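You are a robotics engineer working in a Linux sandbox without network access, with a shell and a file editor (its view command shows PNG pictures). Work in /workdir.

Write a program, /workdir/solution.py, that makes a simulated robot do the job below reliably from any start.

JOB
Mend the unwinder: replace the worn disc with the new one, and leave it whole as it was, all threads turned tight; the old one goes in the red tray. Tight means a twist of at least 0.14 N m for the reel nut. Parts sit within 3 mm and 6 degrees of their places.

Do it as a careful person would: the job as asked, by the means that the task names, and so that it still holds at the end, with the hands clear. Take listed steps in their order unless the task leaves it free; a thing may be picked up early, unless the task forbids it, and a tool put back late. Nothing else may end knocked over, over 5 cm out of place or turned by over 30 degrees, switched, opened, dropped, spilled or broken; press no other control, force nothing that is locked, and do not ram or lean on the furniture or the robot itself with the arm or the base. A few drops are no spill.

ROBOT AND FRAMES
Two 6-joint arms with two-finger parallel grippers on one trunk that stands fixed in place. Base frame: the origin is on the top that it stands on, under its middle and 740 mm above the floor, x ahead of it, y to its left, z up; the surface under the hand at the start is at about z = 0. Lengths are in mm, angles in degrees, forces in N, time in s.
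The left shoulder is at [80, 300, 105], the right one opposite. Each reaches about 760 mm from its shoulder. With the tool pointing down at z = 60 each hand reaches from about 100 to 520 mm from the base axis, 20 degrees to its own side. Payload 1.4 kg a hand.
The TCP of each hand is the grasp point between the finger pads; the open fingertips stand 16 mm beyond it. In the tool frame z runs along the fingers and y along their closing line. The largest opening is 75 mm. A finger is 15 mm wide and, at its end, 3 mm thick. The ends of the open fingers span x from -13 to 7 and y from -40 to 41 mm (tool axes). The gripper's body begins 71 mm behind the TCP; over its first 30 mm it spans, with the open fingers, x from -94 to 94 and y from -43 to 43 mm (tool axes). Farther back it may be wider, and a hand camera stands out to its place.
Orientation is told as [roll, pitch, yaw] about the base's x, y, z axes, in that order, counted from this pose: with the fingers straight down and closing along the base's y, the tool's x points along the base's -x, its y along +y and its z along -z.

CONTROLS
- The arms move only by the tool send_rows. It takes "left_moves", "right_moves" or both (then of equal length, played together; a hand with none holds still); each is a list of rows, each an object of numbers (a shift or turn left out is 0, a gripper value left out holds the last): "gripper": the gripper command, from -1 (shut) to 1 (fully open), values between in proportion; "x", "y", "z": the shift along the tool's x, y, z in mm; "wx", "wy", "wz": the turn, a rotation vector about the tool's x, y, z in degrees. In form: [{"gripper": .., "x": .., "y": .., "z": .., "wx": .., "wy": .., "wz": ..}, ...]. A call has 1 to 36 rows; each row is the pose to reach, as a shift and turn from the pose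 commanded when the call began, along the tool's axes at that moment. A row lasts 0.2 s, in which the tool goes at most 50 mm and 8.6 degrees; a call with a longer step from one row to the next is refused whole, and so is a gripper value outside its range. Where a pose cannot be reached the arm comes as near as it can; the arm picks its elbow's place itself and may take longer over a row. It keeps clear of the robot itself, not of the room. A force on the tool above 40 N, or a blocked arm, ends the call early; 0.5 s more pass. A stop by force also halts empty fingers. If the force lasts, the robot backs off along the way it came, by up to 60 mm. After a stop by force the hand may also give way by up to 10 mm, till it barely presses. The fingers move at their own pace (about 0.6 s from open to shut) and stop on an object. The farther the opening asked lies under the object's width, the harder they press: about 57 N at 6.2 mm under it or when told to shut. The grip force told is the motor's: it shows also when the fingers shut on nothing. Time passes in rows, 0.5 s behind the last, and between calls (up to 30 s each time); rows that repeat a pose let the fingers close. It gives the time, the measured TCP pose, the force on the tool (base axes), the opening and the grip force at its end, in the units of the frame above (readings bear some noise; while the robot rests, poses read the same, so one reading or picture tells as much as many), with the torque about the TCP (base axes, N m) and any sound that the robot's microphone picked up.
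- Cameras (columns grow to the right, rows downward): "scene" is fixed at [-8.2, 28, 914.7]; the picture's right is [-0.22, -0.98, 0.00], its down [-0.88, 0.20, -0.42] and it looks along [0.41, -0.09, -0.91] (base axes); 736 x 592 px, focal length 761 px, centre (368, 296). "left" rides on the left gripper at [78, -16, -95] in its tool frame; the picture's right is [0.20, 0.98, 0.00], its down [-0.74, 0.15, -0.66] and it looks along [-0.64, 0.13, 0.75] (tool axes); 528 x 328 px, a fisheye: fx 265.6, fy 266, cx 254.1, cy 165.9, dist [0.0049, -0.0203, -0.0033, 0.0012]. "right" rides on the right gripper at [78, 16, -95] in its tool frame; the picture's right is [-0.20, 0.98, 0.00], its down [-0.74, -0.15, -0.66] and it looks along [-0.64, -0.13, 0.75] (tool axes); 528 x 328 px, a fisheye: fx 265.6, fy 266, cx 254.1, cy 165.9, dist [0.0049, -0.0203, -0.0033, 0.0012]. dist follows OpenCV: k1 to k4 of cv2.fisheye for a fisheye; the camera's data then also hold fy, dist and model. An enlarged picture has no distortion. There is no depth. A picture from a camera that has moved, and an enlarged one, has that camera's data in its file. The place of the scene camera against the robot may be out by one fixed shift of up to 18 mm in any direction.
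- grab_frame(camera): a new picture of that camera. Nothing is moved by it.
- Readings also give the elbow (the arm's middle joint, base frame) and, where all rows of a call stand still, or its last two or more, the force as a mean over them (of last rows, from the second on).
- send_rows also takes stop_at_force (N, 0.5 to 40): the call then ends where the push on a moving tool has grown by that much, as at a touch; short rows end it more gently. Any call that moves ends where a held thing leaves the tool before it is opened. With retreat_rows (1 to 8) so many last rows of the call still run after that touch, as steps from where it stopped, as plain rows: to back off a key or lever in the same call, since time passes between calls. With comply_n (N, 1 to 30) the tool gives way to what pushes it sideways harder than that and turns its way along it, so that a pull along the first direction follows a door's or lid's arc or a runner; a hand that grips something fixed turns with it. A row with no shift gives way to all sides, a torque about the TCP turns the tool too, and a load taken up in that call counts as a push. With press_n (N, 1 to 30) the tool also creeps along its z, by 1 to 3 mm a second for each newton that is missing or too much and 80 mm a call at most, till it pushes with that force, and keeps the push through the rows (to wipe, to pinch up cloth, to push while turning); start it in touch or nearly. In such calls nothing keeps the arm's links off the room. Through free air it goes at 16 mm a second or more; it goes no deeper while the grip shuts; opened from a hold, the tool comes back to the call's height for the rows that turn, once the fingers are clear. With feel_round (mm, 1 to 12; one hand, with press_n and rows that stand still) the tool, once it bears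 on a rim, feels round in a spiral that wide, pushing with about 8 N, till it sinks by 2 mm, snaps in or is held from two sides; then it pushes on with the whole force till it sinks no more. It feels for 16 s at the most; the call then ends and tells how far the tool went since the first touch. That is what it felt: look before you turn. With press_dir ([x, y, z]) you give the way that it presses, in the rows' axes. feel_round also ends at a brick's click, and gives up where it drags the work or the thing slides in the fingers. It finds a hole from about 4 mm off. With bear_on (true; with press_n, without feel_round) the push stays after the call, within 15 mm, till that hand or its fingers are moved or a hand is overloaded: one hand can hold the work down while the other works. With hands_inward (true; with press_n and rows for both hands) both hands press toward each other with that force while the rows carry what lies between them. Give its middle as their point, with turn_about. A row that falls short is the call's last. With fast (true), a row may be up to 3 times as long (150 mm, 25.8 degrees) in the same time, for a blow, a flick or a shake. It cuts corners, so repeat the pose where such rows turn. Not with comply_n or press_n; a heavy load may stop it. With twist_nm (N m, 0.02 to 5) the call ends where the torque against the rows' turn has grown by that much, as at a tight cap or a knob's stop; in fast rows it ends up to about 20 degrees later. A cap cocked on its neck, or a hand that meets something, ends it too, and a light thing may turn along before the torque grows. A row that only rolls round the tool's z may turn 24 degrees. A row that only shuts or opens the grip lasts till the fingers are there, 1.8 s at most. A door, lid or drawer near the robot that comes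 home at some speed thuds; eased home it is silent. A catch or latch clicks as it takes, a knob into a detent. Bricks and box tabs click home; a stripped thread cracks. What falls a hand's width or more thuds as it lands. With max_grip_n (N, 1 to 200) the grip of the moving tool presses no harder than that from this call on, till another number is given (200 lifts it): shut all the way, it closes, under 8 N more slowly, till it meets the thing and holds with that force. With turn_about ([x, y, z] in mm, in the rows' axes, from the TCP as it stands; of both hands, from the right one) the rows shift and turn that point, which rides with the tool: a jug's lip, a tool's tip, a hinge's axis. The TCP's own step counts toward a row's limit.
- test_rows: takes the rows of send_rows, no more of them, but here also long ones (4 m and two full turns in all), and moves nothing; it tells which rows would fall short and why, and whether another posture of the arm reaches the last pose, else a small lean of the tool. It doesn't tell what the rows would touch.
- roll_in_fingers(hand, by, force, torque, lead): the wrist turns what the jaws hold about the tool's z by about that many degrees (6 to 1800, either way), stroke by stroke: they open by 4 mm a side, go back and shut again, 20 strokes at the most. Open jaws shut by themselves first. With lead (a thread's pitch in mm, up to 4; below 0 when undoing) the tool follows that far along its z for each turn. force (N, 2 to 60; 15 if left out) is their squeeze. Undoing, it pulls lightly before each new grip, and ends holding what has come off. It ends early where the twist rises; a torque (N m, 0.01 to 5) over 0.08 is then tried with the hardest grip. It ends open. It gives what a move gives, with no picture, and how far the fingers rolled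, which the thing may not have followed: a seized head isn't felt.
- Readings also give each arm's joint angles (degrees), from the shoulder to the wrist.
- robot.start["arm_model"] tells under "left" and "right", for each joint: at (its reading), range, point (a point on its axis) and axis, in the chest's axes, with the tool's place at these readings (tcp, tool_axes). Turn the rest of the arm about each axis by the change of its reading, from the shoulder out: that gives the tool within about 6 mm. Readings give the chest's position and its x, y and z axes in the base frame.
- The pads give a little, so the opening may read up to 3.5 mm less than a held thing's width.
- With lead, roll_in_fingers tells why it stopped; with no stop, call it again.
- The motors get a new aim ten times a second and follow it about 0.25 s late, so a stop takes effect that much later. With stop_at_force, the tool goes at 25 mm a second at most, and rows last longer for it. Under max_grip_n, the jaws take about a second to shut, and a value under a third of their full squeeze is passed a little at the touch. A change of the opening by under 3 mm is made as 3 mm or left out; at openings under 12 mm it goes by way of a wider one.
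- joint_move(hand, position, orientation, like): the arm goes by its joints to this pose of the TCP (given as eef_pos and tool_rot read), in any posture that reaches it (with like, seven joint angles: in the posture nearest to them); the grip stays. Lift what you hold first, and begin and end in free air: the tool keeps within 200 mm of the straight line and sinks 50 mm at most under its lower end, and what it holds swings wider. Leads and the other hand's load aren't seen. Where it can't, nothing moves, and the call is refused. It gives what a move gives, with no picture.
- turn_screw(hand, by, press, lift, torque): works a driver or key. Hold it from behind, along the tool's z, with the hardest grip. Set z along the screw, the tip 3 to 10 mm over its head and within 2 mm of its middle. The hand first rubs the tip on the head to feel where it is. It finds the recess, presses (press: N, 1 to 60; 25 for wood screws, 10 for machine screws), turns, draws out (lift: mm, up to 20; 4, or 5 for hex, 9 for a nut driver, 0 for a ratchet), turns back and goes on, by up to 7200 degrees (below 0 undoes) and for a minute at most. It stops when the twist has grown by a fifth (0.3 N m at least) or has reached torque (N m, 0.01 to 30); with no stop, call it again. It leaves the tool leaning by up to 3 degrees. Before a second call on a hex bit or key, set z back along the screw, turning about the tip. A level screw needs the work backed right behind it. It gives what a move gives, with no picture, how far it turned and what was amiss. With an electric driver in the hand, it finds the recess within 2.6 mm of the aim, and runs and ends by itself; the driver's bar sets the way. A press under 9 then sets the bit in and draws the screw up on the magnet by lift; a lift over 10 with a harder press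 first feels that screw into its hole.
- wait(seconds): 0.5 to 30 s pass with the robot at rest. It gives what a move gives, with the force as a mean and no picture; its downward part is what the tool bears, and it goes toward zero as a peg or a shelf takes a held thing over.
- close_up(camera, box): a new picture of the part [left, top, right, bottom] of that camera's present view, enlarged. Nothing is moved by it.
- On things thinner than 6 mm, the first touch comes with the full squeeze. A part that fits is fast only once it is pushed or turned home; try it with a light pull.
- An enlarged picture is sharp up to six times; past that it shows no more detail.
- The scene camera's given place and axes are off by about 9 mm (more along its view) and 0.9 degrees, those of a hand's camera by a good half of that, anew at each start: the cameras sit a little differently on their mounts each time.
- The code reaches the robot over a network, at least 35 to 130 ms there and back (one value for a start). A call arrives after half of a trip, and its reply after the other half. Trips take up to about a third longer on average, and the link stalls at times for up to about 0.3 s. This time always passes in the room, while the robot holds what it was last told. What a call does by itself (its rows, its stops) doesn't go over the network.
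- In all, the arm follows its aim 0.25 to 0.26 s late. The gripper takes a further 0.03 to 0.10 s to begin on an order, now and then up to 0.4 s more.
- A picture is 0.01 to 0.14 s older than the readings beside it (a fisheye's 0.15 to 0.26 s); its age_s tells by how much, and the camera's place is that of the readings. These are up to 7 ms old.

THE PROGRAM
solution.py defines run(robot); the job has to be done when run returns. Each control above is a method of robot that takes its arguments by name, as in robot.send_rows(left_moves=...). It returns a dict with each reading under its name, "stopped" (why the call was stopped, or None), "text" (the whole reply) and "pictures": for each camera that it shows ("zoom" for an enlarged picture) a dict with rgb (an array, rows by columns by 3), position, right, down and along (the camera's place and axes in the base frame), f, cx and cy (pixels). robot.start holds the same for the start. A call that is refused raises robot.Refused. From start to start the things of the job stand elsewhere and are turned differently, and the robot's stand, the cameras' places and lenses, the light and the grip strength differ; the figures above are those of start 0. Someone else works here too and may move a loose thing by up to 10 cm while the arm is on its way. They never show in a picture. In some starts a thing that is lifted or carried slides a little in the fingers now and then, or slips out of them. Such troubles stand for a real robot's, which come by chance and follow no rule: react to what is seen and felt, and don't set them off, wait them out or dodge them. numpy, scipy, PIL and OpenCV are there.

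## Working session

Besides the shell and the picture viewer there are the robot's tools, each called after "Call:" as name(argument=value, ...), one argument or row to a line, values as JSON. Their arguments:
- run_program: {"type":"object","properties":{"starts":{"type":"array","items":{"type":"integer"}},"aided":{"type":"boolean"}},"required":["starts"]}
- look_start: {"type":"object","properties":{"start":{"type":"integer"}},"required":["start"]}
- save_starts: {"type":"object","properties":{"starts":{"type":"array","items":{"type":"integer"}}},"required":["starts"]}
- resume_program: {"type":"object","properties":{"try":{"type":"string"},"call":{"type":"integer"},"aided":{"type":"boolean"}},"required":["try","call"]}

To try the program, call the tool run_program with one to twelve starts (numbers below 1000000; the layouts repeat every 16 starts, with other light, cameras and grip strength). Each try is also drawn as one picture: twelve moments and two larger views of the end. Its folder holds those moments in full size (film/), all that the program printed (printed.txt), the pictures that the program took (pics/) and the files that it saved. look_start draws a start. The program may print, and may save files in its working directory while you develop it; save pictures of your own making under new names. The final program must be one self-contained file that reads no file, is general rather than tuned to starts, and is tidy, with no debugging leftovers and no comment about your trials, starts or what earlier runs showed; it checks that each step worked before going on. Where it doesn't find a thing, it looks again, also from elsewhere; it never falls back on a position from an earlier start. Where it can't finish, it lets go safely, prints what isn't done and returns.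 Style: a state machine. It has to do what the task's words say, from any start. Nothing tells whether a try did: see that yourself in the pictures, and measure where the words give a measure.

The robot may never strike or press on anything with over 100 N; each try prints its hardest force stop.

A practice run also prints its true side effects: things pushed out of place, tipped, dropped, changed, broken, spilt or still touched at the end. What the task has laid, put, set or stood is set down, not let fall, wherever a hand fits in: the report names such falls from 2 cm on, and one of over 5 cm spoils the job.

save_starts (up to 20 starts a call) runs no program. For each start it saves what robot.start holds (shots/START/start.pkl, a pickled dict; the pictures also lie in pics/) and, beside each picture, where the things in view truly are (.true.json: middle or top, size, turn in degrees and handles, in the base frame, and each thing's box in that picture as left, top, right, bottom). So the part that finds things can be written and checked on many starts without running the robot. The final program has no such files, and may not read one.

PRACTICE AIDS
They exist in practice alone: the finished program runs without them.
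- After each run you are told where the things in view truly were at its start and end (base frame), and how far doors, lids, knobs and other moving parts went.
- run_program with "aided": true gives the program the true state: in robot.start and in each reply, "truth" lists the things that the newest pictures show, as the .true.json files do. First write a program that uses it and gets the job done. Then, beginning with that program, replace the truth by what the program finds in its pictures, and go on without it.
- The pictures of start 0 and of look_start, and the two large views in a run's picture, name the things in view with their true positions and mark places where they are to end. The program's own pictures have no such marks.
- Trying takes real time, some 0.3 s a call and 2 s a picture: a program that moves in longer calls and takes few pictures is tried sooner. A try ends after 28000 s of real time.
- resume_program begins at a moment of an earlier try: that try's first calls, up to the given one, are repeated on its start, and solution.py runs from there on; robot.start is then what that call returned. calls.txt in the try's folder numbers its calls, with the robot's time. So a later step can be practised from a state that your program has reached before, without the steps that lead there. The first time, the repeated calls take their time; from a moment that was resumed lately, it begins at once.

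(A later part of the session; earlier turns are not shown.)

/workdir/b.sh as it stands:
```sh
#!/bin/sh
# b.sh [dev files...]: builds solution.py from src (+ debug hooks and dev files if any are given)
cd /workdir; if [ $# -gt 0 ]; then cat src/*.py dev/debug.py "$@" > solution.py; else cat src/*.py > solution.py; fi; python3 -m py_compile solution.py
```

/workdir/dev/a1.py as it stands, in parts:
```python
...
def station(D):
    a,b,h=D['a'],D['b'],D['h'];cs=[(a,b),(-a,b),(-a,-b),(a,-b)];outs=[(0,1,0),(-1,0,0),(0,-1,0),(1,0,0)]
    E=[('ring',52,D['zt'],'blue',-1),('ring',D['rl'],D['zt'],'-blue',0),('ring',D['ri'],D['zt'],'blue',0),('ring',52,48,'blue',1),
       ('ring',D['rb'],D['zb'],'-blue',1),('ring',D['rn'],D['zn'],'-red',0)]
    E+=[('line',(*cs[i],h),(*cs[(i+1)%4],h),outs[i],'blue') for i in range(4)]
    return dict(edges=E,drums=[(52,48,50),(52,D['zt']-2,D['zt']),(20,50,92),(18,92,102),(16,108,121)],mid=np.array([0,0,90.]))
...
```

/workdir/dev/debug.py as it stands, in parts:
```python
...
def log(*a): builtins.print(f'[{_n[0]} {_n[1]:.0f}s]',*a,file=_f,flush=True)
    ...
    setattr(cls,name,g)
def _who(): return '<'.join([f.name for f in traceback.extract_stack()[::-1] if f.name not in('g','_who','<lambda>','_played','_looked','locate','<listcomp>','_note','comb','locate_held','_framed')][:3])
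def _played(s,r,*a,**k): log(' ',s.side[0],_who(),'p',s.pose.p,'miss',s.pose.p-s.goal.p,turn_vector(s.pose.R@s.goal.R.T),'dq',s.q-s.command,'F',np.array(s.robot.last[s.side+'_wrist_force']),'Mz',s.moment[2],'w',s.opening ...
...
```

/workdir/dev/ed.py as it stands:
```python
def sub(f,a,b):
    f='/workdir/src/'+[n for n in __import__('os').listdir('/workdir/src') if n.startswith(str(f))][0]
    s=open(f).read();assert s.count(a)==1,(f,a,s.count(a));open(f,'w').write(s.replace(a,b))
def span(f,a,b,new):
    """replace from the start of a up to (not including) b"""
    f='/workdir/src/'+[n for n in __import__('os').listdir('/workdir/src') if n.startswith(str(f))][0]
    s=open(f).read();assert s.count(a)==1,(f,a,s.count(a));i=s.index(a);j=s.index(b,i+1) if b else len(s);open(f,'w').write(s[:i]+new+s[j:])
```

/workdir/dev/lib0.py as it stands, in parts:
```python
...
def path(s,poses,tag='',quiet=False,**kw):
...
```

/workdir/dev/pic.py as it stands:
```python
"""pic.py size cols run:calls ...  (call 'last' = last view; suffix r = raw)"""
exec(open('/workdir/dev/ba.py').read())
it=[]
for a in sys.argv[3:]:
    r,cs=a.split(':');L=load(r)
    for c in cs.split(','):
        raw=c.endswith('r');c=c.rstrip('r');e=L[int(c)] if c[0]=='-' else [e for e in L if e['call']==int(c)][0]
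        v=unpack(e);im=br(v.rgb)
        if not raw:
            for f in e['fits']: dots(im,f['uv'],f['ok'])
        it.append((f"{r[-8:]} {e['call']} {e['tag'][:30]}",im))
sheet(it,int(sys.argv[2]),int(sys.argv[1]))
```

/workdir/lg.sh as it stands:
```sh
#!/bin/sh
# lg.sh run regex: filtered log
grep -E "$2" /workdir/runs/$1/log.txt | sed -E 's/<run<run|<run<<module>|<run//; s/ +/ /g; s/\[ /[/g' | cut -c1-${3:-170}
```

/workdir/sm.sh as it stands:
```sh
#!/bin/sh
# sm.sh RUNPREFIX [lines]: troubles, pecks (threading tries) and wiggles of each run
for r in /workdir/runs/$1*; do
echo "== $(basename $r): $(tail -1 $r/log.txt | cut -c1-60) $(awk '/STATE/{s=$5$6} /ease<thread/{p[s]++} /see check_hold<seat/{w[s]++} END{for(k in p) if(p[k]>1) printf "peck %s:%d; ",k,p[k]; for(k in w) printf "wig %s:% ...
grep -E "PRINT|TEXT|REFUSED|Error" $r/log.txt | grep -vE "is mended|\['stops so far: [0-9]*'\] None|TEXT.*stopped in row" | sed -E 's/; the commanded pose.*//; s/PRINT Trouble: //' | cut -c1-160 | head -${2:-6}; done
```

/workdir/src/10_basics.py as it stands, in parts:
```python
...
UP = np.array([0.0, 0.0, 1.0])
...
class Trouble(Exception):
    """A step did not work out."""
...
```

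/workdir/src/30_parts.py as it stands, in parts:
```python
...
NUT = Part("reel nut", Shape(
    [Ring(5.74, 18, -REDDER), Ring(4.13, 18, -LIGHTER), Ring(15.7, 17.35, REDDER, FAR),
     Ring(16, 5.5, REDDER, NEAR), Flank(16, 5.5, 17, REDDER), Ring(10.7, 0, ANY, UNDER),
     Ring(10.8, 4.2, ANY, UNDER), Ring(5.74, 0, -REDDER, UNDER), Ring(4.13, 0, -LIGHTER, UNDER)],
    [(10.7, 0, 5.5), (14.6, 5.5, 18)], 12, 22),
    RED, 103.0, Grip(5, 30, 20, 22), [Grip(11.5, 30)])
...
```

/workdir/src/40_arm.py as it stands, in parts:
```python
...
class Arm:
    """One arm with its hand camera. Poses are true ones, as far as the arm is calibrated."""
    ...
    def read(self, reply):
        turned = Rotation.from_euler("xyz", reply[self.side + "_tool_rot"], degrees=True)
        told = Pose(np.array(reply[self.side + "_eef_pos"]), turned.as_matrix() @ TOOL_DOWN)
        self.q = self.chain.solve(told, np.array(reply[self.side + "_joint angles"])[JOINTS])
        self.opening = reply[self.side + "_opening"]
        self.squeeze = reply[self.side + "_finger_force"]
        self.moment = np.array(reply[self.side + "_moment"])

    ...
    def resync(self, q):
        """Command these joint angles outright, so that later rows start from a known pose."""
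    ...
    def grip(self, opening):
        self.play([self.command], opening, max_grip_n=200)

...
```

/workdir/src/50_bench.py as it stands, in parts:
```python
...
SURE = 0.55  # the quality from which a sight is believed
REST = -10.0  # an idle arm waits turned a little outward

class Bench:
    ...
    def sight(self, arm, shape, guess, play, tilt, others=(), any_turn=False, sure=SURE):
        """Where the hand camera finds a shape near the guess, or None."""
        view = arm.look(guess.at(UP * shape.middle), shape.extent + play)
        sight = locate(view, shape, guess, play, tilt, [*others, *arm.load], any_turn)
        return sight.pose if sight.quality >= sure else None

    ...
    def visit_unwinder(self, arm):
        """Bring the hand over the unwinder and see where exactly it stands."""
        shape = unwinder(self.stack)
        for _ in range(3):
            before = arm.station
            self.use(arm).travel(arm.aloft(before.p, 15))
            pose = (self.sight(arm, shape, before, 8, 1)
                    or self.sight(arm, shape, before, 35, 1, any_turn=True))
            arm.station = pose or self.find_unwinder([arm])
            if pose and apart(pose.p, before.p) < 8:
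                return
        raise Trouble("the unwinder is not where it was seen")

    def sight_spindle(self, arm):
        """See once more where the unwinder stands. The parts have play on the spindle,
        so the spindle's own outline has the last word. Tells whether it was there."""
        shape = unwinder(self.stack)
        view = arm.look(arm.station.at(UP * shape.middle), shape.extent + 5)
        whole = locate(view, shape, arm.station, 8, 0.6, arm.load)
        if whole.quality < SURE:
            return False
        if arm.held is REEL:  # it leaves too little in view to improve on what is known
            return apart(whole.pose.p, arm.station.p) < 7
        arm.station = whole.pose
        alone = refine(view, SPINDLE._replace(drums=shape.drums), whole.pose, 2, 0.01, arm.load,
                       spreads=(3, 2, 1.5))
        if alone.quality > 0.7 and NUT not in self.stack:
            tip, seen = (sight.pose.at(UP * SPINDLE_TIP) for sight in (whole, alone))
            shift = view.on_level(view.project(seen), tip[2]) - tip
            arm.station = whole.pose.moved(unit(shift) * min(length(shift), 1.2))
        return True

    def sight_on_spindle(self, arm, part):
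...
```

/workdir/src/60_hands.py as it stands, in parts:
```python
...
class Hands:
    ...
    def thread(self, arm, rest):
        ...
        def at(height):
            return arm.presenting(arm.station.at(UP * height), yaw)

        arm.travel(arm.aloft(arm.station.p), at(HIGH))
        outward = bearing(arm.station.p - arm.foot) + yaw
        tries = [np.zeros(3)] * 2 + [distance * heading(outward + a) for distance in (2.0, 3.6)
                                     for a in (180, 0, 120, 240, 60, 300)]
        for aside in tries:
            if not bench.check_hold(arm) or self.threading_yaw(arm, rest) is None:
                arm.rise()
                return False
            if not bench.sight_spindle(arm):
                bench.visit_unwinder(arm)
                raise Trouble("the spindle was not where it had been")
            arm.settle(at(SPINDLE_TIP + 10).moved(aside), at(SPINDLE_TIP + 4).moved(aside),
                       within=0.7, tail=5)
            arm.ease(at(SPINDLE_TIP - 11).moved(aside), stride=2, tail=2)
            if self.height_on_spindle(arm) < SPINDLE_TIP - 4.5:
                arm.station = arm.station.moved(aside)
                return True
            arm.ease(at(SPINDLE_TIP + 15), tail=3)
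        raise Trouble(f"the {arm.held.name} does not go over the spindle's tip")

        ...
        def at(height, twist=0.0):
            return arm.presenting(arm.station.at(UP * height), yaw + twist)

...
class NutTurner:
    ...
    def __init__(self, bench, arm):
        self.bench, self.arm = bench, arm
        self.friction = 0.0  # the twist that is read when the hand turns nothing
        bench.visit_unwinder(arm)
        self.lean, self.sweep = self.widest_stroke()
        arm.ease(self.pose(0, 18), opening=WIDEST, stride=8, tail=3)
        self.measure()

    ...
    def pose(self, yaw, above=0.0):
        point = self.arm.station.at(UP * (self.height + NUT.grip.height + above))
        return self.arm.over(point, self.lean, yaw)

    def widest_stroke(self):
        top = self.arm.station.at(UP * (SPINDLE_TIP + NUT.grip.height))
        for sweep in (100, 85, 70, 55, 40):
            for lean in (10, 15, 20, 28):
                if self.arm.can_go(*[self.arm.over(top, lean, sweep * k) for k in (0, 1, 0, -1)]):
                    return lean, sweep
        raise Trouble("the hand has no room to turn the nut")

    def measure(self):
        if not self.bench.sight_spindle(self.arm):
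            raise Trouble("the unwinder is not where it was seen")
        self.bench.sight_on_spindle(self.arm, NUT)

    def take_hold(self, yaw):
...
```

```bash
cd /workdir && for r in runs/019*; do echo $(basename $r) $(grep -E 'see sight_spindle|see sight<visit_unw' $r/log.txt | grep -o 'q=[0-9.]*' | sort | head -3) / $(grep -E 'see sight<sight_on' $r/log.txt | grep -o 'q=[0-9.]*' | sort | head -2) / $(grep -E 'see check_hold' $r/log.txt | grep -o 'q=[0-9.]*' | sort | head -2) / $(grep -E 'see sight<calib' $r/log.txt | grep -o 'q=[0-9.]*' | sort | head -2) $(grep NUT $r/log.txt | head -1 | cut -d' ' -f4-); done; ./lg.sh 019_start22 '^\[(69[0-9]|70[0-9]|71[0-3]) .*see' ; awk '/STATE fit reel nut/{p=1} /STATE tighten/{p=0} p' runs/019_start21/log.txt | grep -E 'HOLD|ease<thread|sight_spindle' | sed -E 's/dq \[[^]]*\] //; s/ +/ /g; s/\[ /[/g; s/\] \[[^]]*\] F/] F/; s/Mz.*//' | cut -c1-130;  python3 dev/pic.py 450 3 019_start22:703,851,713
```

```text
019_start17 q=0.67 q=0.71 q=0.73 / q=0.74 q=0.75 / q=0.78 q=0.78 / q=0.81 q=0.84 103.12 10 100
019_start18 q=0.69 q=0.70 q=0.75 / q=0.74 q=0.75 / q=0.80 q=0.84 / q=0.82 q=0.84 102.98 10 85
019_start20 q=0.70 q=0.70 q=0.70 / q=0.72 q=0.74 / q=0.81 q=0.81 / q=0.79 q=0.81 102.43 10 70
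019_start21 q=0.00 q=0.82 q=0.82 / q=0.74 q=0.76 / q=0.79 q=0.80 / q=0.81 q=0.83 103.02 10 100
019_start22 q=0.00 q=0.51 q=0.51 / q=0.71 q=0.71 / q=0.76 q=0.78 / q=0.82 q=0.82 103.1 10 100
019_start24 q=0.68 q=0.69 q=0.70 / q=0.68 q=0.71 / q=0.71 q=0.77 / q=0.81 q=0.81 102.72 10 100
019_start25 q=0.76 q=0.76 q=0.77 / q=0.71 q=0.71 / q=0.79 q=0.79 / q=0.81 q=0.83 103.05 10 100
019_start28 q=0.00 q=0.70 q=0.73 / q=0.71 q=0.73 / q=0.79 q=0.80 / q=0.75 q=0.77 102.78 10 100
[692 1043s] see sight_spindle<measure<release q=0.58 n=452 at [247. -83.2 -0.7] off [-0.1 0. -0. ] [0. -0.1 -0. ]
[693 1043s] see sight<sight_on_spindle<measure q=0.79 n=136 at [245. -83.1 108.7] off [-0.2 -0.1 0. ] [0. 0.8 -0. ]
[703 1059s] see sight_spindle<measure<release q=0.54 n=457 at [246.7 -83.1 -0.8] off [-0.2 -0. -0.2] [0.1 0. -0. ]
[703 1059s] PRINT Trouble: the unwinder is not where it was seen.
[712 1069s] see sight<visit_unwinder<__init__ q=0.58 n=454 at [247.7 -83.6 -1.1] off [0.7 -0.5 -0.5] [0.1 -0. 0. ]
[663 974s] HOLD True reel nut [0.7 -0.4 5.6] lean 19.9 roll 1.7
[670 984s] HOLD True reel nut [0.7 -0.5 5.5] lean 19.7 roll 1.6
[672 984s] see sight_spindle<thread<fit q=0.92 n=420 at [350.2 -152.8 -0.9] off [-0. -0.2 -0.3] [0. -0. -0.1]
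[675 996s] r ease<thread<fit p [348.8 -154.1 140. ] miss [0.2 -0.3 11.7] F [-0.5 -1.6 5.5] 
[676 999s] r ease<thread<fit p [347.5 -153.7 153.5] miss [-0.9 0.2 -0.7] F [0. -0.3 0.3] 
[678 1000s] HOLD True reel nut [0.7 -0.4 5.6] lean 19.7 roll 1.4
[680 1000s] see sight_spindle<thread<fit q=0.89 n=408 at [350. -152.1 -0.2] off [-0.8 0.3 0.7] [0. -0.1 -0. ]
[683 1011s] r ease<thread<fit p [348.8 -153.8 139.8] miss [0.8 -0.8 10.9] F [-1.1 -0.1 3.9] 
[684 1015s] r ease<thread<fit p [349.5 -152.7 155.6] miss [1.6 0.4 0.6] F [-0.2 0.2 0.2] 
[686 1016s] HOLD True reel nut [0.7 -0.5 5.5] lean 19.6 roll 1.3
[688 1016s] see sight_spindle<thread<fit q=0.91 n=418 at [349.6 -152. -0.4] off [-0.7 -0.4 -0.2] [0. 0. 0.]
[693 1034s] r ease<thread<fit p [347.1 -153.4 131.9] miss [1.1 0.5 3.3] F [0.8 0.4 2.4] 
[703 1044s] see sight_spindle<seat<fit q=0.88 n=454 at [349.4 -151.8 -0.3] off [1.3 1. 0.1] [-0.2 0. -0. ]Traceback (most recent call last):
  File "/workdir/dev/pic.py", line 7, in <module>
    raw=c.endswith('r');c=c.rstrip('r');e=L[int(c)] if c[0]=='-' else [e for e in L if e['call']==int(c)][0]
                                                                      ~~~~~~~~~~~~~~~~~~~~~~~~~~~~~~~~~~~^^^
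IndexError: list index out of range
```

View /workdir/pics/a.png

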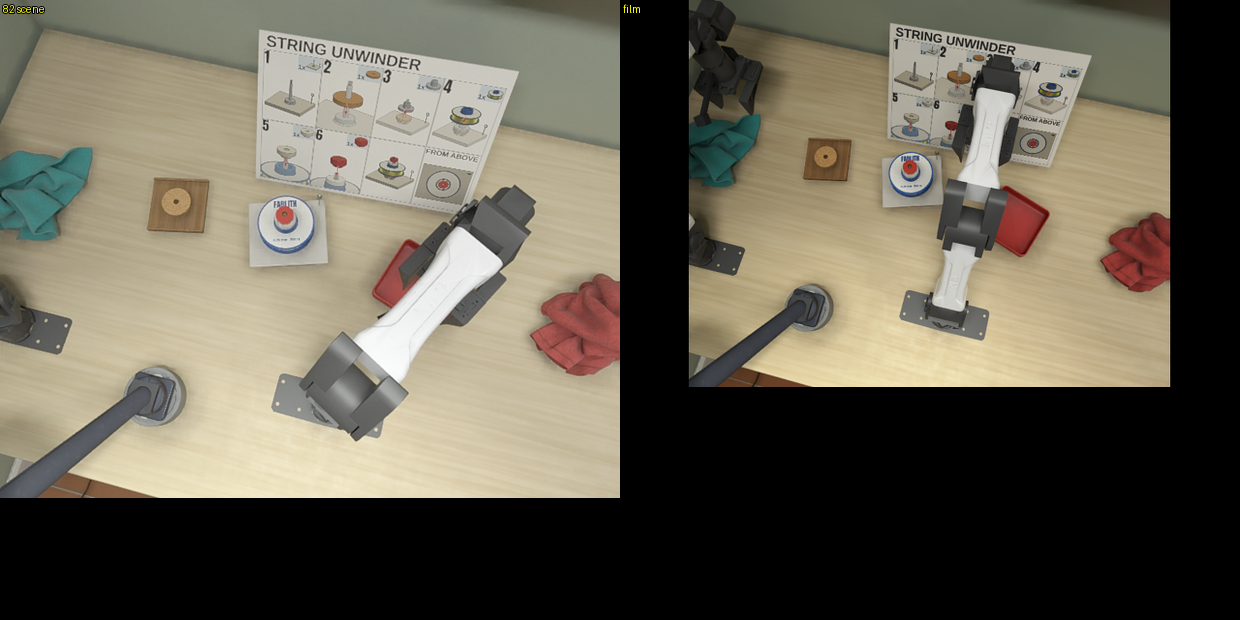

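```bash
cd /workdir && grep -E 'see sight_spindle.*q=0.00' runs/019*/log.txt | cut -c1-110; c=$(grep -E 'see sight_spindle.*q=0.00' runs/019_start21/log.txt | cut -d' ' -f1 | tr -d '['); python3 dev/pic.py 450 3 019_start22:703,851 019_start21:$c
```

```text
runs/019_start21/log.txt:[517 731s]   see sight_spindle<seat<fit q=0.00 n=0 at [ 347.7 -148.6    4.1] off [-2.
runs/019_start22/log.txt:[481 697s]   see sight_spindle<seat<fit q=0.00 n=0 at [262.3 -76.7   2.9] off [-1.4  
runs/019_start28/log.txt:[529 789s]   see sight_spindle<seat<fit q=0.00 n=0 at [ 210.6 -133.8    3.5] off [-0.
```

View /workdir/pics/a.png

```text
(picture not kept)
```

```bash
cd /workdir && python3 - <<'EOF'
exec(open('dev/ed.py').read())
sub(50,"REST = -10.0","LOOSELY = 0.42  # the same for the unwinder in its known place: its parts have play\nREST = -10.0")
sub(50,"pose = (self.sight(arm, shape, before, 8, 1)\n","pose = (self.sight(arm, shape, before, 8, 1, sure=LOOSELY)\n")
sub(50,"        if whole.quality < SURE:","        if whole.quality < LOOSELY:")
sub(60,"        bench.sight_spindle(arm)\n\n\n","        bench.sight_spindle(bench.active)\n\n\n")
sub(60,"""        self.lean, self.sweep = self.widest_stroke()
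""","""        self.origin = arm.station.p  # the point from which the nut's height counts
        self.lean, self.sweep = self.widest_stroke()
""")
sub(60,"point = self.arm.station.at(UP * (self.height + NUT.grip.height + above))","point = self.origin + UP * (self.height + NUT.grip.height + above)")
sub(60,"        self.bench.sight_on_spindle(self.arm, NUT)\n","        place = self.bench.sight_on_spindle(self.arm, NUT)\n        self.origin = place.p - UP * self.height\n")
EOF
cat > dev/drop.py <<'EOF'
_play=Arm.play;_drop=dict(rng=None,n=0)
def _dropping(s,path,opening=None,**o):
    if _drop['rng'] is None: _drop['rng']=np.random.default_rng(int(abs(sum(s.robot.start['left_eef_pos'])*977+sum(s.robot.start['right_wrist_force'])*1e4))+globals().get('SEED',0))
    if s.held and _drop['n']<globals().get('DROPS',4) and len(path)>3:
        who=_who();p=.012 if 'travel' in who else .0012
        hit=np.flatnonzero(_drop['rng'].random(len(path))<p)
        if len(hit):
            k=hit[0];_drop['n']+=1
            if k>30: _play(s,path[:k-3],opening,**o);path=path[k-3:];k=3
            rows=s.rows(path[:k+3]);rows[k]['gripper']=float(min(1,2*(s.opening+14)/75-1))
            r=s.robot.send_rows(**{s.side+'_moves':rows},**o);s.read(r);s.command=s.q if r['stopped'] else path[:k+3][-1]
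            s.read(s.robot.wait(seconds=1));s.resync(s.command);s.at_rest=False
            log('PRINT INJECTED',s.held.name,s.pose.p.round(),who)
            raise Trouble('dropped')
    return _play(s,path,opening,**o)
Arm.play=_dropping
EOF
sed -i "s/'_note','comb'/'_note','_dropping','comb'/" dev/debug.py; sed -i 's/is mended|/is mended|: dropped|heard: thud|/' sm.sh; python3 dev/lint.py; ./b.sh dev/drop.py dev/main.py
```

```text
(no output)
```

Call:
run_program(
  starts=[29,31,32,35,36,39,42,46],
  aided=true,
)

```text
start 29: the program ran to its end; ended at 1284 s after 927 calls; force stops 0; side effects: none; picture: runs/020_start29/film.png
truly, at the start (base frame, mm): unwinder base middle [201.0, -72.0, 59.0], turned -126.0 degrees; new disc middle [344.0, 190.0, 21.0], turned 94.0 degrees; string reel middle [201.0, -72.0, 70.0], turned -126.0 degrees; centring bush middle [201.0, -72.0, 93.0], turned -126.0 degrees; reel nut middle [201.0, -72.0, 112.0], turned -126.0 degrees; red tray top [317.0, -301.0, 4.0], turned 77.0 degrees; red tray middle [317.0, -301.0, 15.0], turned -103.0 degrees; spares board middle [344.0, 190.0, 8.0], turned -86.0 degrees; towel middle [355.0, 479.0, 22.0], its own corners [[264.0, 462.0, 4.0], [318.0, 528.0, 4.0], [304.0, 563.0, 13.0], [484.0, 388.0, 10.0]], 25% lying open; unwinder leaflet middle [609.0, -130.0, 133.0], turned -89.0 degrees; red t-shirt middle [367.0, -644.0, 32.0], its own corners (two of the hem, then the upper outer ends) [[446.0, -640.0, 1.0], [374.0, -648.0, 1.0], [318.0, -546.0, 1.0], [422.0, -721.0, 1.0]], the middle of its top edge [283.0, -622.0, 5.0], 21% lying open
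truly, at the end (base frame, mm): unwinder base middle [201.0, -72.0, 59.0], turned -126.0 degrees; new disc middle [202.0, -71.0, 35.0], turned -49.0 degrees; string reel middle [202.0, -71.0, 70.0], turned -127.0 degrees; centring bush middle [202.0, -72.0, 92.0], turned -125.0 degrees; reel nut middle [201.0, -72.0, 111.0], turned 74.0 degrees; worn disc middle [321.0, -302.0, 9.0], turned 178.0 degrees; red tray top [317.0, -301.0, 4.0], turned 77.0 degrees; red tray middle [317.0, -301.0, 15.0], turned -103.0 degrees; towel middle [355.0, 479.0, 22.0], its own corners [[264.0, 462.0, 4.0], [318.0, 528.0, 4.0], [304.0, 563.0, 13.0], [484.0, 388.0, 10.0]], 25% lying open; spares board middle [344.0, 190.0, 8.0], turned -86.0 degrees; red t-shirt middle [367.0, -644.0, 32.0], its own corners (two of the hem, then the upper outer ends) [[446.0, -640.0, 1.0], [374.0, -648.0, 1.0], [318.0, -546.0, 1.0], [422.0, -721.0, 1.0]], the middle of its top edge [283.0, -622.0, 5.0], 21% lying open; unwinder leaflet middle [609.0, -130.0, 133.0], turned -89.0 degrees

start 31: the program ran to its end; ended at 1274 s after 864 calls; force stops 0; side effects: none; picture: runs/020_start31/film.png
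truly, at the start (base frame, mm): unwinder base middle [293.0, 79.0, 59.0], turned -36.0 degrees; new disc middle [419.0, 375.0, 21.0], turned 73.0 degrees; string reel middle [293.0, 79.0, 70.0], turned -36.0 degrees; centring bush middle [293.0, 79.0, 93.0], turned -36.0 degrees; reel nut middle [293.0, 79.0, 112.0], turned -36.0 degrees; red tray top [428.0, -149.0, 4.0], turned 97.0 degrees; spares board middle [419.0, 375.0, 8.0], turned -107.0 degrees; red t-shirt middle [417.0, -444.0, 32.0], its own corners (two of the hem, then the upper outer ends) [[496.0, -440.0, 1.0], [424.0, -448.0, 1.0], [368.0, -346.0, 1.0], [472.0, -521.0, 1.0]], the middle of its top edge [333.0, -422.0, 5.0], 21% lying open; red tray middle [428.0, -149.0, 15.0], turned -83.0 degrees; unwinder leaflet middle [650.0, 47.0, 133.0], turned -96.0 degrees; towel middle [405.0, 679.0, 22.0], its own corners [[314.0, 662.0, 4.0], [368.0, 728.0, 4.0], [354.0, 763.0, 13.0], [534.0, 588.0, 10.0]], 25% lying open
truly, at the end (base frame, mm): unwinder base middle [293.0, 79.0, 59.0], turned -36.0 degrees; new disc middle [293.0, 79.0, 35.0], turned -7.0 degrees; reel hub middle [293.0, 79.0, 55.0], turned -44.0 degrees; string reel middle [294.0, 79.0, 70.0], turned -32.0 degrees; centring bush middle [184.0, 298.0, 14.0], turned 155.0 degrees; reel nut middle [394.0, 201.0, 9.0], turned 25.0 degrees; worn disc middle [425.0, -153.0, 9.0], turned -98.0 degrees; red tray top [428.0, -149.0, 4.0], turned 97.0 degrees; spares board middle [419.0, 375.0, 8.0], turned -107.0 degrees; red t-shirt middle [417.0, -444.0, 32.0], its own corners (two of the hem, then the upper outer ends) [[496.0, -440.0, 1.0], [424.0, -448.0, 1.0], [368.0, -346.0, 1.0], [472.0, -521.0, 1.0]], the middle of its top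 edge [333.0, -422.0, 5.0], 21% lying open; red tray middle [428.0, -149.0, 15.0], turned -83.0 degrees; towel middle [405.0, 679.0, 22.0], its own corners [[314.0, 662.0, 4.0], [368.0, 728.0, 4.0], [354.0, 763.0, 13.0], [534.0, 588.0, 10.0]], 25% lying open

start 32: the program ran to its end; ended at 1708 s after 1249 calls; force stops 0; side effects: none; picture: runs/020_start32/film.png
truly, at the start (base frame, mm): unwinder base middle [370.0, 29.0, 59.0], turned -66.0 degrees; new disc middle [352.0, 233.0, 21.0], turned 79.0 degrees; string reel middle [370.0, 29.0, 70.0], turned -66.0 degrees; centring bush middle [370.0, 29.0, 93.0], turned -66.0 degrees; reel nut middle [370.0, 29.0, 112.0], turned -66.0 degrees; worn disc middle [370.0, 29.0, 35.0], turned -66.0 degrees; red tray top [337.0, -252.0, 4.0], turned 79.0 degrees; spares board middle [352.0, 233.0, 8.0], turned -101.0 degrees; red tray middle [337.0, -252.0, 15.0], turned -101.0 degrees; towel middle [355.0, 529.0, 22.0], its own corners [[264.0, 512.0, 4.0], [318.0, 578.0, 4.0], [304.0, 613.0, 13.0], [484.0, 438.0, 10.0]], 25% lying open; red t-shirt middle [367.0, -594.0, 32.0], its own corners (two of the hem, then the upper outer ends) [[446.0, -590.0, 1.0], [374.0, -598.0, 1.0], [318.0, -496.0, 1.0], [422.0, -671.0, 1.0]], the middle of its top edge [283.0, -572.0, 5.0], 21% lying open; unwinder leaflet middle [615.0, -23.0, 133.0], turned -88.0 degrees
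truly, at the end (base frame, mm): unwinder base middle [370.0, 29.0, 59.0], turned -67.0 degrees; new disc middle [370.0, 29.0, 34.0], turned 50.0 degrees; reel hub middle [369.0, 30.0, 54.0], turned -78.0 degrees; string reel middle [370.0, 29.0, 70.0], turned -65.0 degrees; centring bush middle [370.0, 29.0, 92.0], turned 12.0 degrees; reel nut middle [370.0, 29.0, 111.0], turned -28.0 degrees; worn disc middle [340.0, -252.0, 9.0], turned -101.0 degrees; red tray top [341.0, -252.0, 4.0], turned 80.0 degrees; red tray middle [341.0, -252.0, 15.0], turned -100.0 degrees; spares board middle [352.0, 233.0, 8.0], turned -101.0 degrees; towel middle [355.0, 529.0, 22.0], its own corners [[264.0, 512.0, 4.0], [318.0, 578.0, 4.0], [304.0, 613.0, 13.0], [484.0, 438.0, 10.0]], 25% lying open; red t-shirt middle [367.0, -594.0, 32.0], its own corners (two of the hem, then the upper outer ends) [[446.0, -590.0, 1.0], [374.0, -598.0, 1.0], [318.0, -496.0, 1.0], [422.0, -671.0, 1.0]], the middle of its top edge [283.0, -572.0, 5.0], 21% lying open

start 35: the program ran to its end; ended at 1407 s after 1058 calls; force stops 0; side effects: none; picture: runs/020_start35/film.png
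truly, at the start (base frame, mm): unwinder base middle [297.0, -123.0, 59.0], turned -79.0 degrees; new disc middle [303.0, 182.0, 21.0], turned 66.0 degrees; string reel middle [297.0, -123.0, 70.0], turned -79.0 degrees; centring bush middle [297.0, -123.0, 93.0], turned -79.0 degrees; reel nut middle [297.0, -123.0, 112.0], turned -79.0 degrees; red tray top [290.0, -332.0, 4.0], turned 66.0 degrees; red tray middle [290.0, -332.0, 15.0], turned -114.0 degrees; spares board middle [303.0, 182.0, 8.0], turned -114.0 degrees; towel middle [305.0, 479.0, 22.0], its own corners [[214.0, 462.0, 4.0], [268.0, 528.0, 4.0], [254.0, 563.0, 13.0], [434.0, 388.0, 10.0]], 25% lying open; unwinder leaflet middle [520.0, -76.0, 133.0], turned -89.0 degrees; red t-shirt middle [317.0, -644.0, 32.0], its own corners (two of the hem, then the upper outer ends) [[396.0, -640.0, 1.0], [324.0, -648.0, 1.0], [268.0, -546.0, 1.0], [372.0, -721.0, 1.0]], the middle of its top edge [233.0, -622.0, 5.0], 21% lying open
truly, at the end (base frame, mm): unwinder base middle [297.0, -123.0, 59.0], turned -79.0 degrees; new disc middle [297.0, -123.0, 34.0], turned 21.0 degrees; string reel middle [297.0, -123.0, 70.0], turned -155.0 degrees; centring bush middle [297.0, -124.0, 92.0], turned -77.0 degrees; reel nut middle [297.0, -123.0, 111.0], turned 108.0 degrees; worn disc middle [291.0, -333.0, 9.0], turned -106.0 degrees; red tray top [290.0, -332.0, 4.0], turned 66.0 degrees; red tray middle [290.0, -332.0, 15.0], turned -114.0 degrees; towel middle [305.0, 479.0, 22.0], its own corners [[214.0, 462.0, 4.0], [268.0, 528.0, 4.0], [254.0, 563.0, 13.0], [434.0, 388.0, 10.0]], 25% lying open; spares board middle [303.0, 182.0, 8.0], turned -114.0 degrees; red t-shirt middle [317.0, -644.0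, 32.0], its own corners (two of the hem, then the upper outer ends) [[396.0, -640.0, 1.0], [324.0, -648.0, 1.0], [268.0, -546.0, 1.0], [372.0, -721.0, 1.0]], the middle of its top edge [233.0, -622.0, 5.0], 21% lying open; unwinder leaflet middle [520.0, -76.0, 133.0], turned -89.0 degrees

start 36: the program ran to its end; ended at 1473 s after 1097 calls; force stops 0; side effects: none; picture: runs/020_start36/film.png
truly, at the start (base frame, mm): unwinder base middle [303.0, -49.0, 59.0], turned -152.0 degrees; new disc middle [470.0, 254.0, 21.0], turned 79.0 degrees; string reel middle [303.0, -49.0, 70.0], turned -152.0 degrees; centring bush middle [303.0, -49.0, 93.0], turned -152.0 degrees; reel nut middle [303.0, -49.0, 112.0], turned -152.0 degrees; red tray top [378.0, -255.0, 4.0], turned 114.0 degrees; red tray middle [378.0, -255.0, 15.0], turned -66.0 degrees; spares board middle [470.0, 254.0, 8.0], turned -101.0 degrees; towel middle [405.0, 529.0, 22.0], its own corners [[314.0, 512.0, 4.0], [368.0, 578.0, 4.0], [354.0, 613.0, 13.0], [534.0, 438.0, 10.0]], 25% lying open; unwinder leaflet middle [643.0, -114.0, 133.0], turned -92.0 degrees; red t-shirt middle [417.0, -594.0, 32.0], its own corners (two of the hem, then the upper outer ends) [[496.0, -590.0, 1.0], [424.0, -598.0, 1.0], [368.0, -496.0, 1.0], [472.0, -671.0, 1.0]], the middle of its top edge [333.0, -572.0, 5.0], 21% lying open
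truly, at the end (base frame, mm): unwinder base middle [303.0, -49.0, 59.0], turned -152.0 degrees; new disc middle [303.0, -50.0, 34.0], turned 10.0 degrees; string reel middle [303.0, -50.0, 70.0], turned -151.0 degrees; centring bush middle [303.0, -50.0, 92.0], turned -114.0 degrees; reel nut middle [303.0, -49.0, 111.0], turned 177.0 degrees; worn disc middle [376.0, -257.0, 9.0], turned 173.0 degrees; red tray top [378.0, -255.0, 4.0], turned 114.0 degrees; red tray middle [378.0, -255.0, 15.0], turned -66.0 degrees; spares board middle [470.0, 254.0, 8.0], turned -101.0 degrees; towel middle [405.0, 529.0, 22.0], its own corners [[314.0, 512.0, 4.0], [368.0, 578.0, 4.0], [354.0, 613.0, 13.0], [534.0, 438.0, 10.0]], 25% lying open; red t-shirt middle [417.0, -594.0, 32.0], its own corners (two of the hem, then the upper outer ends) [[496.0, -590.0, 1.0], [424.0, -598.0, 1.0], [368.0, -496.0, 1.0], [472.0, -671.0, 1.0]], the middle of its top edge [333.0, -572.0, 5.0], 21% lying open; unwinder leaflet middle [643.0, -114.0, 133.0], turned -92.0 degrees

start 39: the program ran to its end; ended at 1930 s after 1335 calls; force stops 0; side effects: none; picture: runs/020_start39/film.png
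truly, at the start (base frame, mm): unwinder base middle [387.0, -72.0, 59.0], turned -135.0 degrees; new disc middle [362.0, 196.0, 21.0], turned 126.0 degrees; string reel middle [387.0, -72.0, 70.0], turned -135.0 degrees; centring bush middle [387.0, -72.0, 93.0], turned -135.0 degrees; reel nut middle [387.0, -72.0, 112.0], turned -135.0 degrees; red tray top [382.0, -337.0, 4.0], turned 126.0 degrees; red tray middle [382.0, -337.0, 15.0], turned -54.0 degrees; spares board middle [362.0, 196.0, 8.0], turned -54.0 degrees; towel middle [355.0, 479.0, 22.0], its own corners [[264.0, 462.0, 4.0], [318.0, 528.0, 4.0], [304.0, 563.0, 13.0], [484.0, 388.0, 10.0]], 25% lying open; unwinder leaflet middle [609.0, -60.0, 133.0], turned -92.0 degrees; red t-shirt middle [367.0, -644.0, 32.0], its own corners (two of the hem, then the upper outer ends) [[446.0, -640.0, 1.0], [374.0, -648.0, 1.0], [318.0, -546.0, 1.0], [422.0, -721.0, 1.0]], the middle of its top edge [283.0, -622.0, 5.0], 21% lying open
truly, at the end (base frame, mm): unwinder base middle [387.0, -72.0, 59.0], turned -135.0 degrees; new disc middle [387.0, -72.0, 34.0], turned -33.0 degrees; string reel middle [387.0, -72.0, 70.0], turned -134.0 degrees; centring bush middle [387.0, -72.0, 92.0], turned -136.0 degrees; reel nut middle [387.0, -72.0, 111.0], turned -127.0 degrees; worn disc middle [382.0, -342.0, 9.0], turned -176.0 degrees; red tray top [381.0, -338.0, 4.0], turned 127.0 degrees; red tray middle [381.0, -338.0, 15.0], turned -53.0 degrees; towel middle [355.0, 479.0, 22.0], its own corners [[264.0, 462.0, 4.0], [318.0, 528.0, 4.0], [304.0, 563.0, 13.0], [484.0, 388.0, 10.0]], 25% lying open; spares board middle [362.0, 196.0, 8.0], turned -54.0 degrees; red t-shirt middle [367.0, -644.0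, 32.0], its own corners (two of the hem, then the upper outer ends) [[446.0, -640.0, 1.0], [374.0, -648.0, 1.0], [318.0, -546.0, 1.0], [422.0, -721.0, 1.0]], the middle of its top edge [283.0, -622.0, 5.0], 21% lying open; unwinder leaflet middle [609.0, -60.0, 133.0], turned -92.0 degrees

start 42: the program ran to its end; ended at 1418 s after 1049 calls; force stops 0; side effects: none; picture: runs/020_start42/film.png
truly, at the start (base frame, mm): unwinder base middle [317.0, 3.0, 59.0], turned -62.0 degrees; new disc middle [240.0, 272.0, 21.0], turned 83.0 degrees; string reel middle [317.0, 3.0, 70.0], turned -62.0 degrees; centring bush middle [317.0, 3.0, 93.0], turned -62.0 degrees; reel nut middle [317.0, 3.0, 112.0], turned -62.0 degrees; red tray top [291.0, -269.0, 4.0], turned 115.0 degrees; red tray middle [291.0, -269.0, 15.0], turned -65.0 degrees; spares board middle [240.0, 272.0, 8.0], turned -97.0 degrees; unwinder leaflet middle [527.0, 37.0, 133.0], turned -90.0 degrees; red t-shirt middle [267.0, -544.0, 32.0], its own corners (two of the hem, then the upper outer ends) [[346.0, -540.0, 1.0], [274.0, -548.0, 1.0], [218.0, -446.0, 1.0], [322.0, -621.0, 1.0]], the middle of its top edge [183.0, -522.0, 5.0], 21% lying open; towel middle [255.0, 579.0, 22.0], its own corners [[164.0, 562.0, 4.0], [218.0, 628.0, 4.0], [204.0, 663.0, 13.0], [384.0, 488.0, 10.0]], 25% lying open
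truly, at the end (base frame, mm): unwinder base middle [317.0, 3.0, 59.0], turned -62.0 degrees; new disc middle [317.0, 3.0, 34.0], turned 3.0 degrees; reel hub middle [317.0, 4.0, 54.0], turned -58.0 degrees; string reel middle [317.0, 4.0, 70.0], turned -63.0 degrees; centring bush middle [317.0, 3.0, 92.0], turned -63.0 degrees; reel nut middle [317.0, 3.0, 111.0], turned 127.0 degrees; worn disc middle [296.0, -270.0, 9.0], turned -120.0 degrees; red tray top [291.0, -269.0, 4.0], turned 115.0 degrees; red tray middle [291.0, -269.0, 15.0], turned -65.0 degrees; spares board middle [240.0, 272.0, 8.0], turned -97.0 degrees; red t-shirt middle [267.0, -544.0, 32.0], its own corners (two of the hem, then the upper outer ends) [[346.0, -540.0, 1.0], [274.0, -548.0, 1.0], [218.0, -446.0, 1.0], [322.0, -621.0, 1.0]], the middle of its top edge [183.0, -522.0, 5.0], 21% lying open; towel middle [255.0, 579.0, 22.0], its own corners [[164.0, 562.0, 4.0], [218.0, 628.0, 4.0], [204.0, 663.0, 13.0], [384.0, 488.0, 10.0]], 25% lying open; unwinder leaflet middle [527.0, 37.0, 133.0], turned -90.0 degrees

start 46: the program ran to its end; ended at 1395 s after 994 calls; force stops 0; side effects: rs worn was dropped, not set down; picture: runs/020_start46/film.png
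truly, at the start (base frame, mm): unwinder base middle [165.0, 2.0, 59.0], turned -77.0 degrees; new disc middle [355.0, 251.0, 21.0], turned 95.0 degrees; string reel middle [165.0, 2.0, 70.0], turned -77.0 degrees; centring bush middle [165.0, 2.0, 93.0], turned -77.0 degrees; reel nut middle [165.0, 2.0, 112.0], turned -77.0 degrees; red tray top [283.0, -253.0, 4.0], turned 102.0 degrees; spares board middle [355.0, 251.0, 8.0], turned -85.0 degrees; red tray middle [283.0, -253.0, 15.0], turned -78.0 degrees; unwinder leaflet middle [514.0, -55.0, 133.0], turned -90.0 degrees; towel middle [305.0, 529.0, 22.0], its own corners [[214.0, 512.0, 4.0], [268.0, 578.0, 4.0], [254.0, 613.0, 13.0], [434.0, 438.0, 10.0]], 25% lying open; red t-shirt middle [317.0, -594.0, 32.0], its own corners (two of the hem, then the upper outer ends) [[396.0, -590.0, 1.0], [324.0, -598.0, 1.0], [268.0, -496.0, 1.0], [372.0, -671.0, 1.0]], the middle of its top edge [233.0, -572.0, 5.0], 21% lying open
truly, at the end (base frame, mm): unwinder base middle [165.0, 2.0, 59.0], turned -77.0 degrees; new disc middle [165.0, 3.0, 34.0], turned -1.0 degrees; string reel middle [165.0, 2.0, 70.0], turned -70.0 degrees; centring bush middle [165.0, 2.0, 92.0], turned -74.0 degrees; reel nut middle [165.0, 2.0, 111.0], turned 116.0 degrees; worn disc middle [288.0, -252.0, 9.0], turned 175.0 degrees; red tray top [289.0, -249.0, 4.0], turned 102.0 degrees; red tray middle [289.0, -249.0, 15.0], turned -78.0 degrees; spares board middle [355.0, 251.0, 8.0], turned -85.0 degrees; towel middle [305.0, 529.0, 22.0], its own corners [[214.0, 512.0, 4.0], [268.0, 578.0, 4.0], [254.0, 613.0, 13.0], [434.0, 438.0, 10.0]], 25% lying open; red t-shirt middle [317.0, -594.0, 32.0], its own corners (two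 of the hem, then the upper outer ends) [[396.0, -590.0, 1.0], [324.0, -598.0, 1.0], [268.0, -496.0, 1.0], [372.0, -671.0, 1.0]], the middle of its top edge [233.0, -572.0, 5.0], 21% lying open; unwinder leaflet middle [514.0, -55.0, 133.0], turned -90.0 degrees
```

```bash
cd /workdir; ./sm.sh 020 14 | sed -E 's/PRINT INJECTED/INJ/; s/<[a-z_]+$//; s/ TW .* fr [0-9.]+//'
```

```text
== 020_start29: [927 1284s] END real 2144 wig reelreal:1;  NUT 103.45
[397 524s] INJ reel hub [343.   4.  61.] travel<set_down
[461 625s] INJ new disc [196. -68. 157.] travel<thread
[494 670s] INJ new disc [ 340. -220.  161.] travel<set_down
== 020_start31: [864 1274s] END real 1750 wig reelreal:1;  TW fr  NUT 110.74
[417 544s] INJ reel [165.  -7.  57.] ease<set_down
[529 726s] INJ new disc [296.  86.  73.] ease<seat
[618 855s] INJ reel [163.  -1. 152.] travel<rise
[692 984s] INJ centring bush [327. 208. 169.] travel<thread
[715 1029s] the fingers do not get down to the centring bush.
[735 1069s] the fingers missed the centring bush.
[746 1082s] the centring bush is not where it was.
[764 1108s] the centring bush is not where it was.
[794 1161s] the centring bush is not to be seen from close by.
[809 1187s] the centring bush is not to be seen from close by.
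[819 1199s] the centring bush is not where it was.
[836 1225s] the centring bush is not where it was.
[858 1263s] the centring bush is not to be seen from close by.
[864 1274s] PRINT Not done: fit the centring bush; fit the reel nut; tighten the reel nut; inspect.
== 020_start32: [1249 1708s] END real 2979  NUT 101.6
[357 472s] INJ reel nut [282. -85.  52.] travel<set_down
[515 727s] INJ reel hub [366.  30. 153.] ease<take_off
[547 764s] the left arm was stopped: stopped in row 16 (left hand): the held thing left the tool
[731 1051s] INJ reel [252. 470. 191.] travel<thread
[756 1086s] the left arm was stopped: stopped in row 7 (left hand): the held thing left the tool
[824 1194s] INJ centring bush [271. -83. 156.] travel<rise
== 020_start35: [1058 1407s] END real 2421 wig centringbush:1;  NUT 102.09
[373 480s] INJ reel [135. -26. 188.] travel<set_down
[521 687s] INJ new disc [ 288. -124.  119.] ease<seat
[565 745s] the reel hub is not to be seen from close by.
[671 918s] INJ centring bush [272. -46. 170.] travel<thread
[704 972s] INJ centring bush [224.  41. 126.] travel<rise
== 020_start36: [1097 1473s] END real 2669 wig centringbush:1; wig reelreal:1;  NUT 101.4
[652 914s] INJ centring bush [242.  79.  91.] travel<rise
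== 020_start39: [1335 1930s] END real 3152 wig centringbush:1;  NUT 101.8
[546 752s] INJ new disc [364.  50. 162.] travel<thread
[617 878s] INJ reel hub [ 313. -209.  168.] travel<rise
[647 925s] the reel hub is not to be seen from close by.
[657 938s] the reel hub is not where it was.
[676 968s] the reel hub is not to be seen from close by.
[691 990s] the reel hub is not to be seen from close by.
[706 1012s] the reel hub is not to be seen from close by.
[726 1050s] the fingers missed the reel hub.
[746 1090s] the fingers missed the reel hub.
[757 1102s] the reel hub is not where it was.
[874 1310s] INJ reel [224. -31. 190.] travel<rise
== 020_start42: [1049 1418s] END real 2559  NUT 102.25
[470 616s] the right arm was stopped: stopped in row 7 (right hand): the held thing left the tool
== 020_start46: [994 1395s] END real 2389 wig centringbush:2; wig reelreal:1;  NUT 101.74
[322 428s] INJ centring bush [ 324. -399.   24.] ease<set_down
[430 576s] INJ worn disc [ 282. -257.  161.] travel<set_down
[499 678s] INJ new disc [339. 257. 160.] travel<rise
```

```bash
cd /workdir && cat > ev.sh <<'EOF'
#!/bin/sh
# ev.sh run from to [regex]: compact events
awk -v a=$2 -v b=$3 '{n=substr($1,2)+0} n>=a&&n<=b' /workdir/runs/$1/log.txt | grep -E "${4:-EXAM|TRUE|CHOSE|HOLD|THREAD|PRINT|ONSP|grip<|see sight<lift|see examine}" | sed -E 's/ [0-9]+s\]/]/; s/dq \[[^]]*\] //; s/\] \[[^]]*\] F/] F/; s/ +/ /g; s/\[ /[/g; s/array//; s/(see [a-z_]*)[^ ]* (q=[^ ]* n=[^ ]*).*/\1 \2/; s/(CHOSE [a-z_]*)[^ ]*/\1/; s/(TRUE [^]]*\]).* tilt/\1 tilt/; s/(grip<[a-z_]*).* w /\1 w /; s/\.0([],])/\1/g; s/ Mz [^ ]*//' | uniq -f1 | cut -c1-140
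EOF
chmod +x ev.sh; ./ev.sh 020_start46 430 485 'EXAM|HOLD|grip<|ease<set_down'; ./ev.sh 020_start31 692 800; python3 dev/pic.py 300 5 020_start31:704,710,746,764,794 020_start39:647,657,676,691,757 2>&1 | tail -1
```

```text
[433] r grip<let_go w 66.2 0.1
[440] EXAM r worn disc [285.8 -256.7] -> (([302.1, -253.4, 6.4]), 1, 56)
[445] EXAM r worn disc [302.1 -253.4] -> (([301.2, -253.8, 6.7]), 1, 51)
[456] r grip<close_on w 52.1 51.0
[458] HOLD True worn disc [1.6 0.5 -1.6] lean 57.5 roll 0.2
[470] HOLD True worn disc [-6.2 -1.1 2.6] lean 41.3 roll 0.2
[471] r ease<set_down<discard p [275.6 -258.6 25.9] miss [-2.8 0.1 -2.7] F [-1.7 -0.4 0.5] w 52.1 50.6
[472] r ease<set_down<discard p [280.1 -258.3 19. ] miss [1.8 0.4 2.4] F [0.4 -0.5 2.1] w 52.1 51.2
[473] r ease<set_down<discard p [283.8 -257.5 18.4] miss [5.4 1.2 5.8] F [0.5 -0.6 3.5] w 52.1 51.2
[475] r grip<let_go w 70.1 0.0
[476] r ease<set_down<discard p [284.8 -257.4 49.5] miss [1.1 0.2 1.1] F [0.2 -0.3 0.5] w 70.1 0.1
[485] EXAM l new disc [361.6 236.6] -> (([342.4, 257.7, 20.3]), 1, -78)
[692] PRINT INJECTED centring bush [327. 208. 169.] travel<thread<fit
[692] PRINT Trouble: dropped.
[695] l grip<let_go w 49.6 0.0
[702] see examine q=0.91 n=181
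[702] EXAM l centring bush [328.9 207.4] -> (([339. , 125.8, 31. ]), 90, -127)
[702] TRUE centring bush [184, 298, 14] tilt 48 [-6, 34]
[703] CHOSE best_grasp l yaw 86 lean 10 w 36 cost 90 at [337. 123. 25.4]
[706] see examine q=0.95 n=151
[706] EXAM l centring bush [339. 125.8] -> (([358.6, 111.1, 20.5]), 98, -127)
[706] TRUE centring bush [184, 298, 14] tilt 48 [-6, 34]
[707] CHOSE best_grasp l yaw 86 lean -33 w 36 cost 142 at [354.7 106. 18.5]
[711] see sight q=0.61 n=143
[715] PRINT Trouble: the fingers do not get down to the centring bush.
[718] l grip<let_go w 54.8 0.2
[722] CHOSE best_grasp l yaw 86 lean -33 w 36 cost 142 at [354.7 106. 18.5]
[726] see examine q=0.84 n=132
[726] EXAM l centring bush [358.6 111.1] -> (([312.2, 132.5, 93. ]), 81, 53)
[726] TRUE centring bush [184, 298, 14] tilt 48 [-6, 34]
[727] CHOSE best_grasp l yaw 88 lean -20 w 36 cost 60 at [309.2 128.5 89.7]
[731] see sight q=0.62 n=174
[735] l grip<close_on w 0.0 40.8
[735] PRINT Trouble: the fingers missed the centring bush.
[738] l grip<let_go w 29.9 0.1
[742] CHOSE best_grasp l yaw 88 lean -20 w 36 cost 60 at [309.2 128.5 89.7]
[746] see examine q=0.59 n=133
[746] EXAM l centring bush [312.2 132.5] -> None
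[746] PRINT Trouble: the centring bush is not where it was.
[748] l grip<let_go w 29.9 0.1
[755] ONSP centring bush None
[759] see examine q=0.80 n=88
[759] EXAM l centring bush [312.2 132.5] -> (([359.4, 100. , 18.6]), 100, -127)
[759] TRUE centring bush [184, 298, 14] tilt 48 [-6, 34]
[760] CHOSE best_grasp l yaw 87 lean 0 w 36 cost 111 at [356.7 96.5 13.5]
[764] see examine q=0.72 n=92
[764] EXAM l centring bush [359.4 100. ] -> None
[764] PRINT Trouble: the centring bush is not where it was.
[766] l grip<let_go w 74.8 0.1
[773] ONSP centring bush None
[777] see examine q=0.67 n=101
[777] EXAM l centring bush [359.4 100. ] -> None
[781] see examine q=0.64 n=108
[781] EXAM l centring bush [330. 110.] -> None
[785] see examine q=0.92 n=43
[785] EXAM l centring bush [440. 110.] -> (([365.2, 106.4, 27. ]), 96, -127)
[785] TRUE centring bush [184, 298, 14] tilt 48 [-6, 34]
[786] CHOSE best_grasp l yaw -5 lean 0 w 18 cost 132 at [367.7 109.8 23.5]
[789] see examine q=0.97 n=144
[789] EXAM l centring bush [365.2 106.4] -> (([346.7, 116.6, 33.9]), 97, -127)
[789] TRUE centring bush [184, 298, 14] tilt 48 [-6, 34]
[790] CHOSE best_grasp l yaw 86 lean 0 w 36 cost 107 at [344. 113. 28.8]
[794] see sight q=0.00 n=0
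[794] PRINT Trouble: the centring bush is not to be seen from close by.
[796] l grip<let_go w 74.8 0.2
[800] CHOSE best_grasp l yaw 86 lean 0 w 36 cost 107 at [344. 113. 28.8]
IndexError: list index out of range
```

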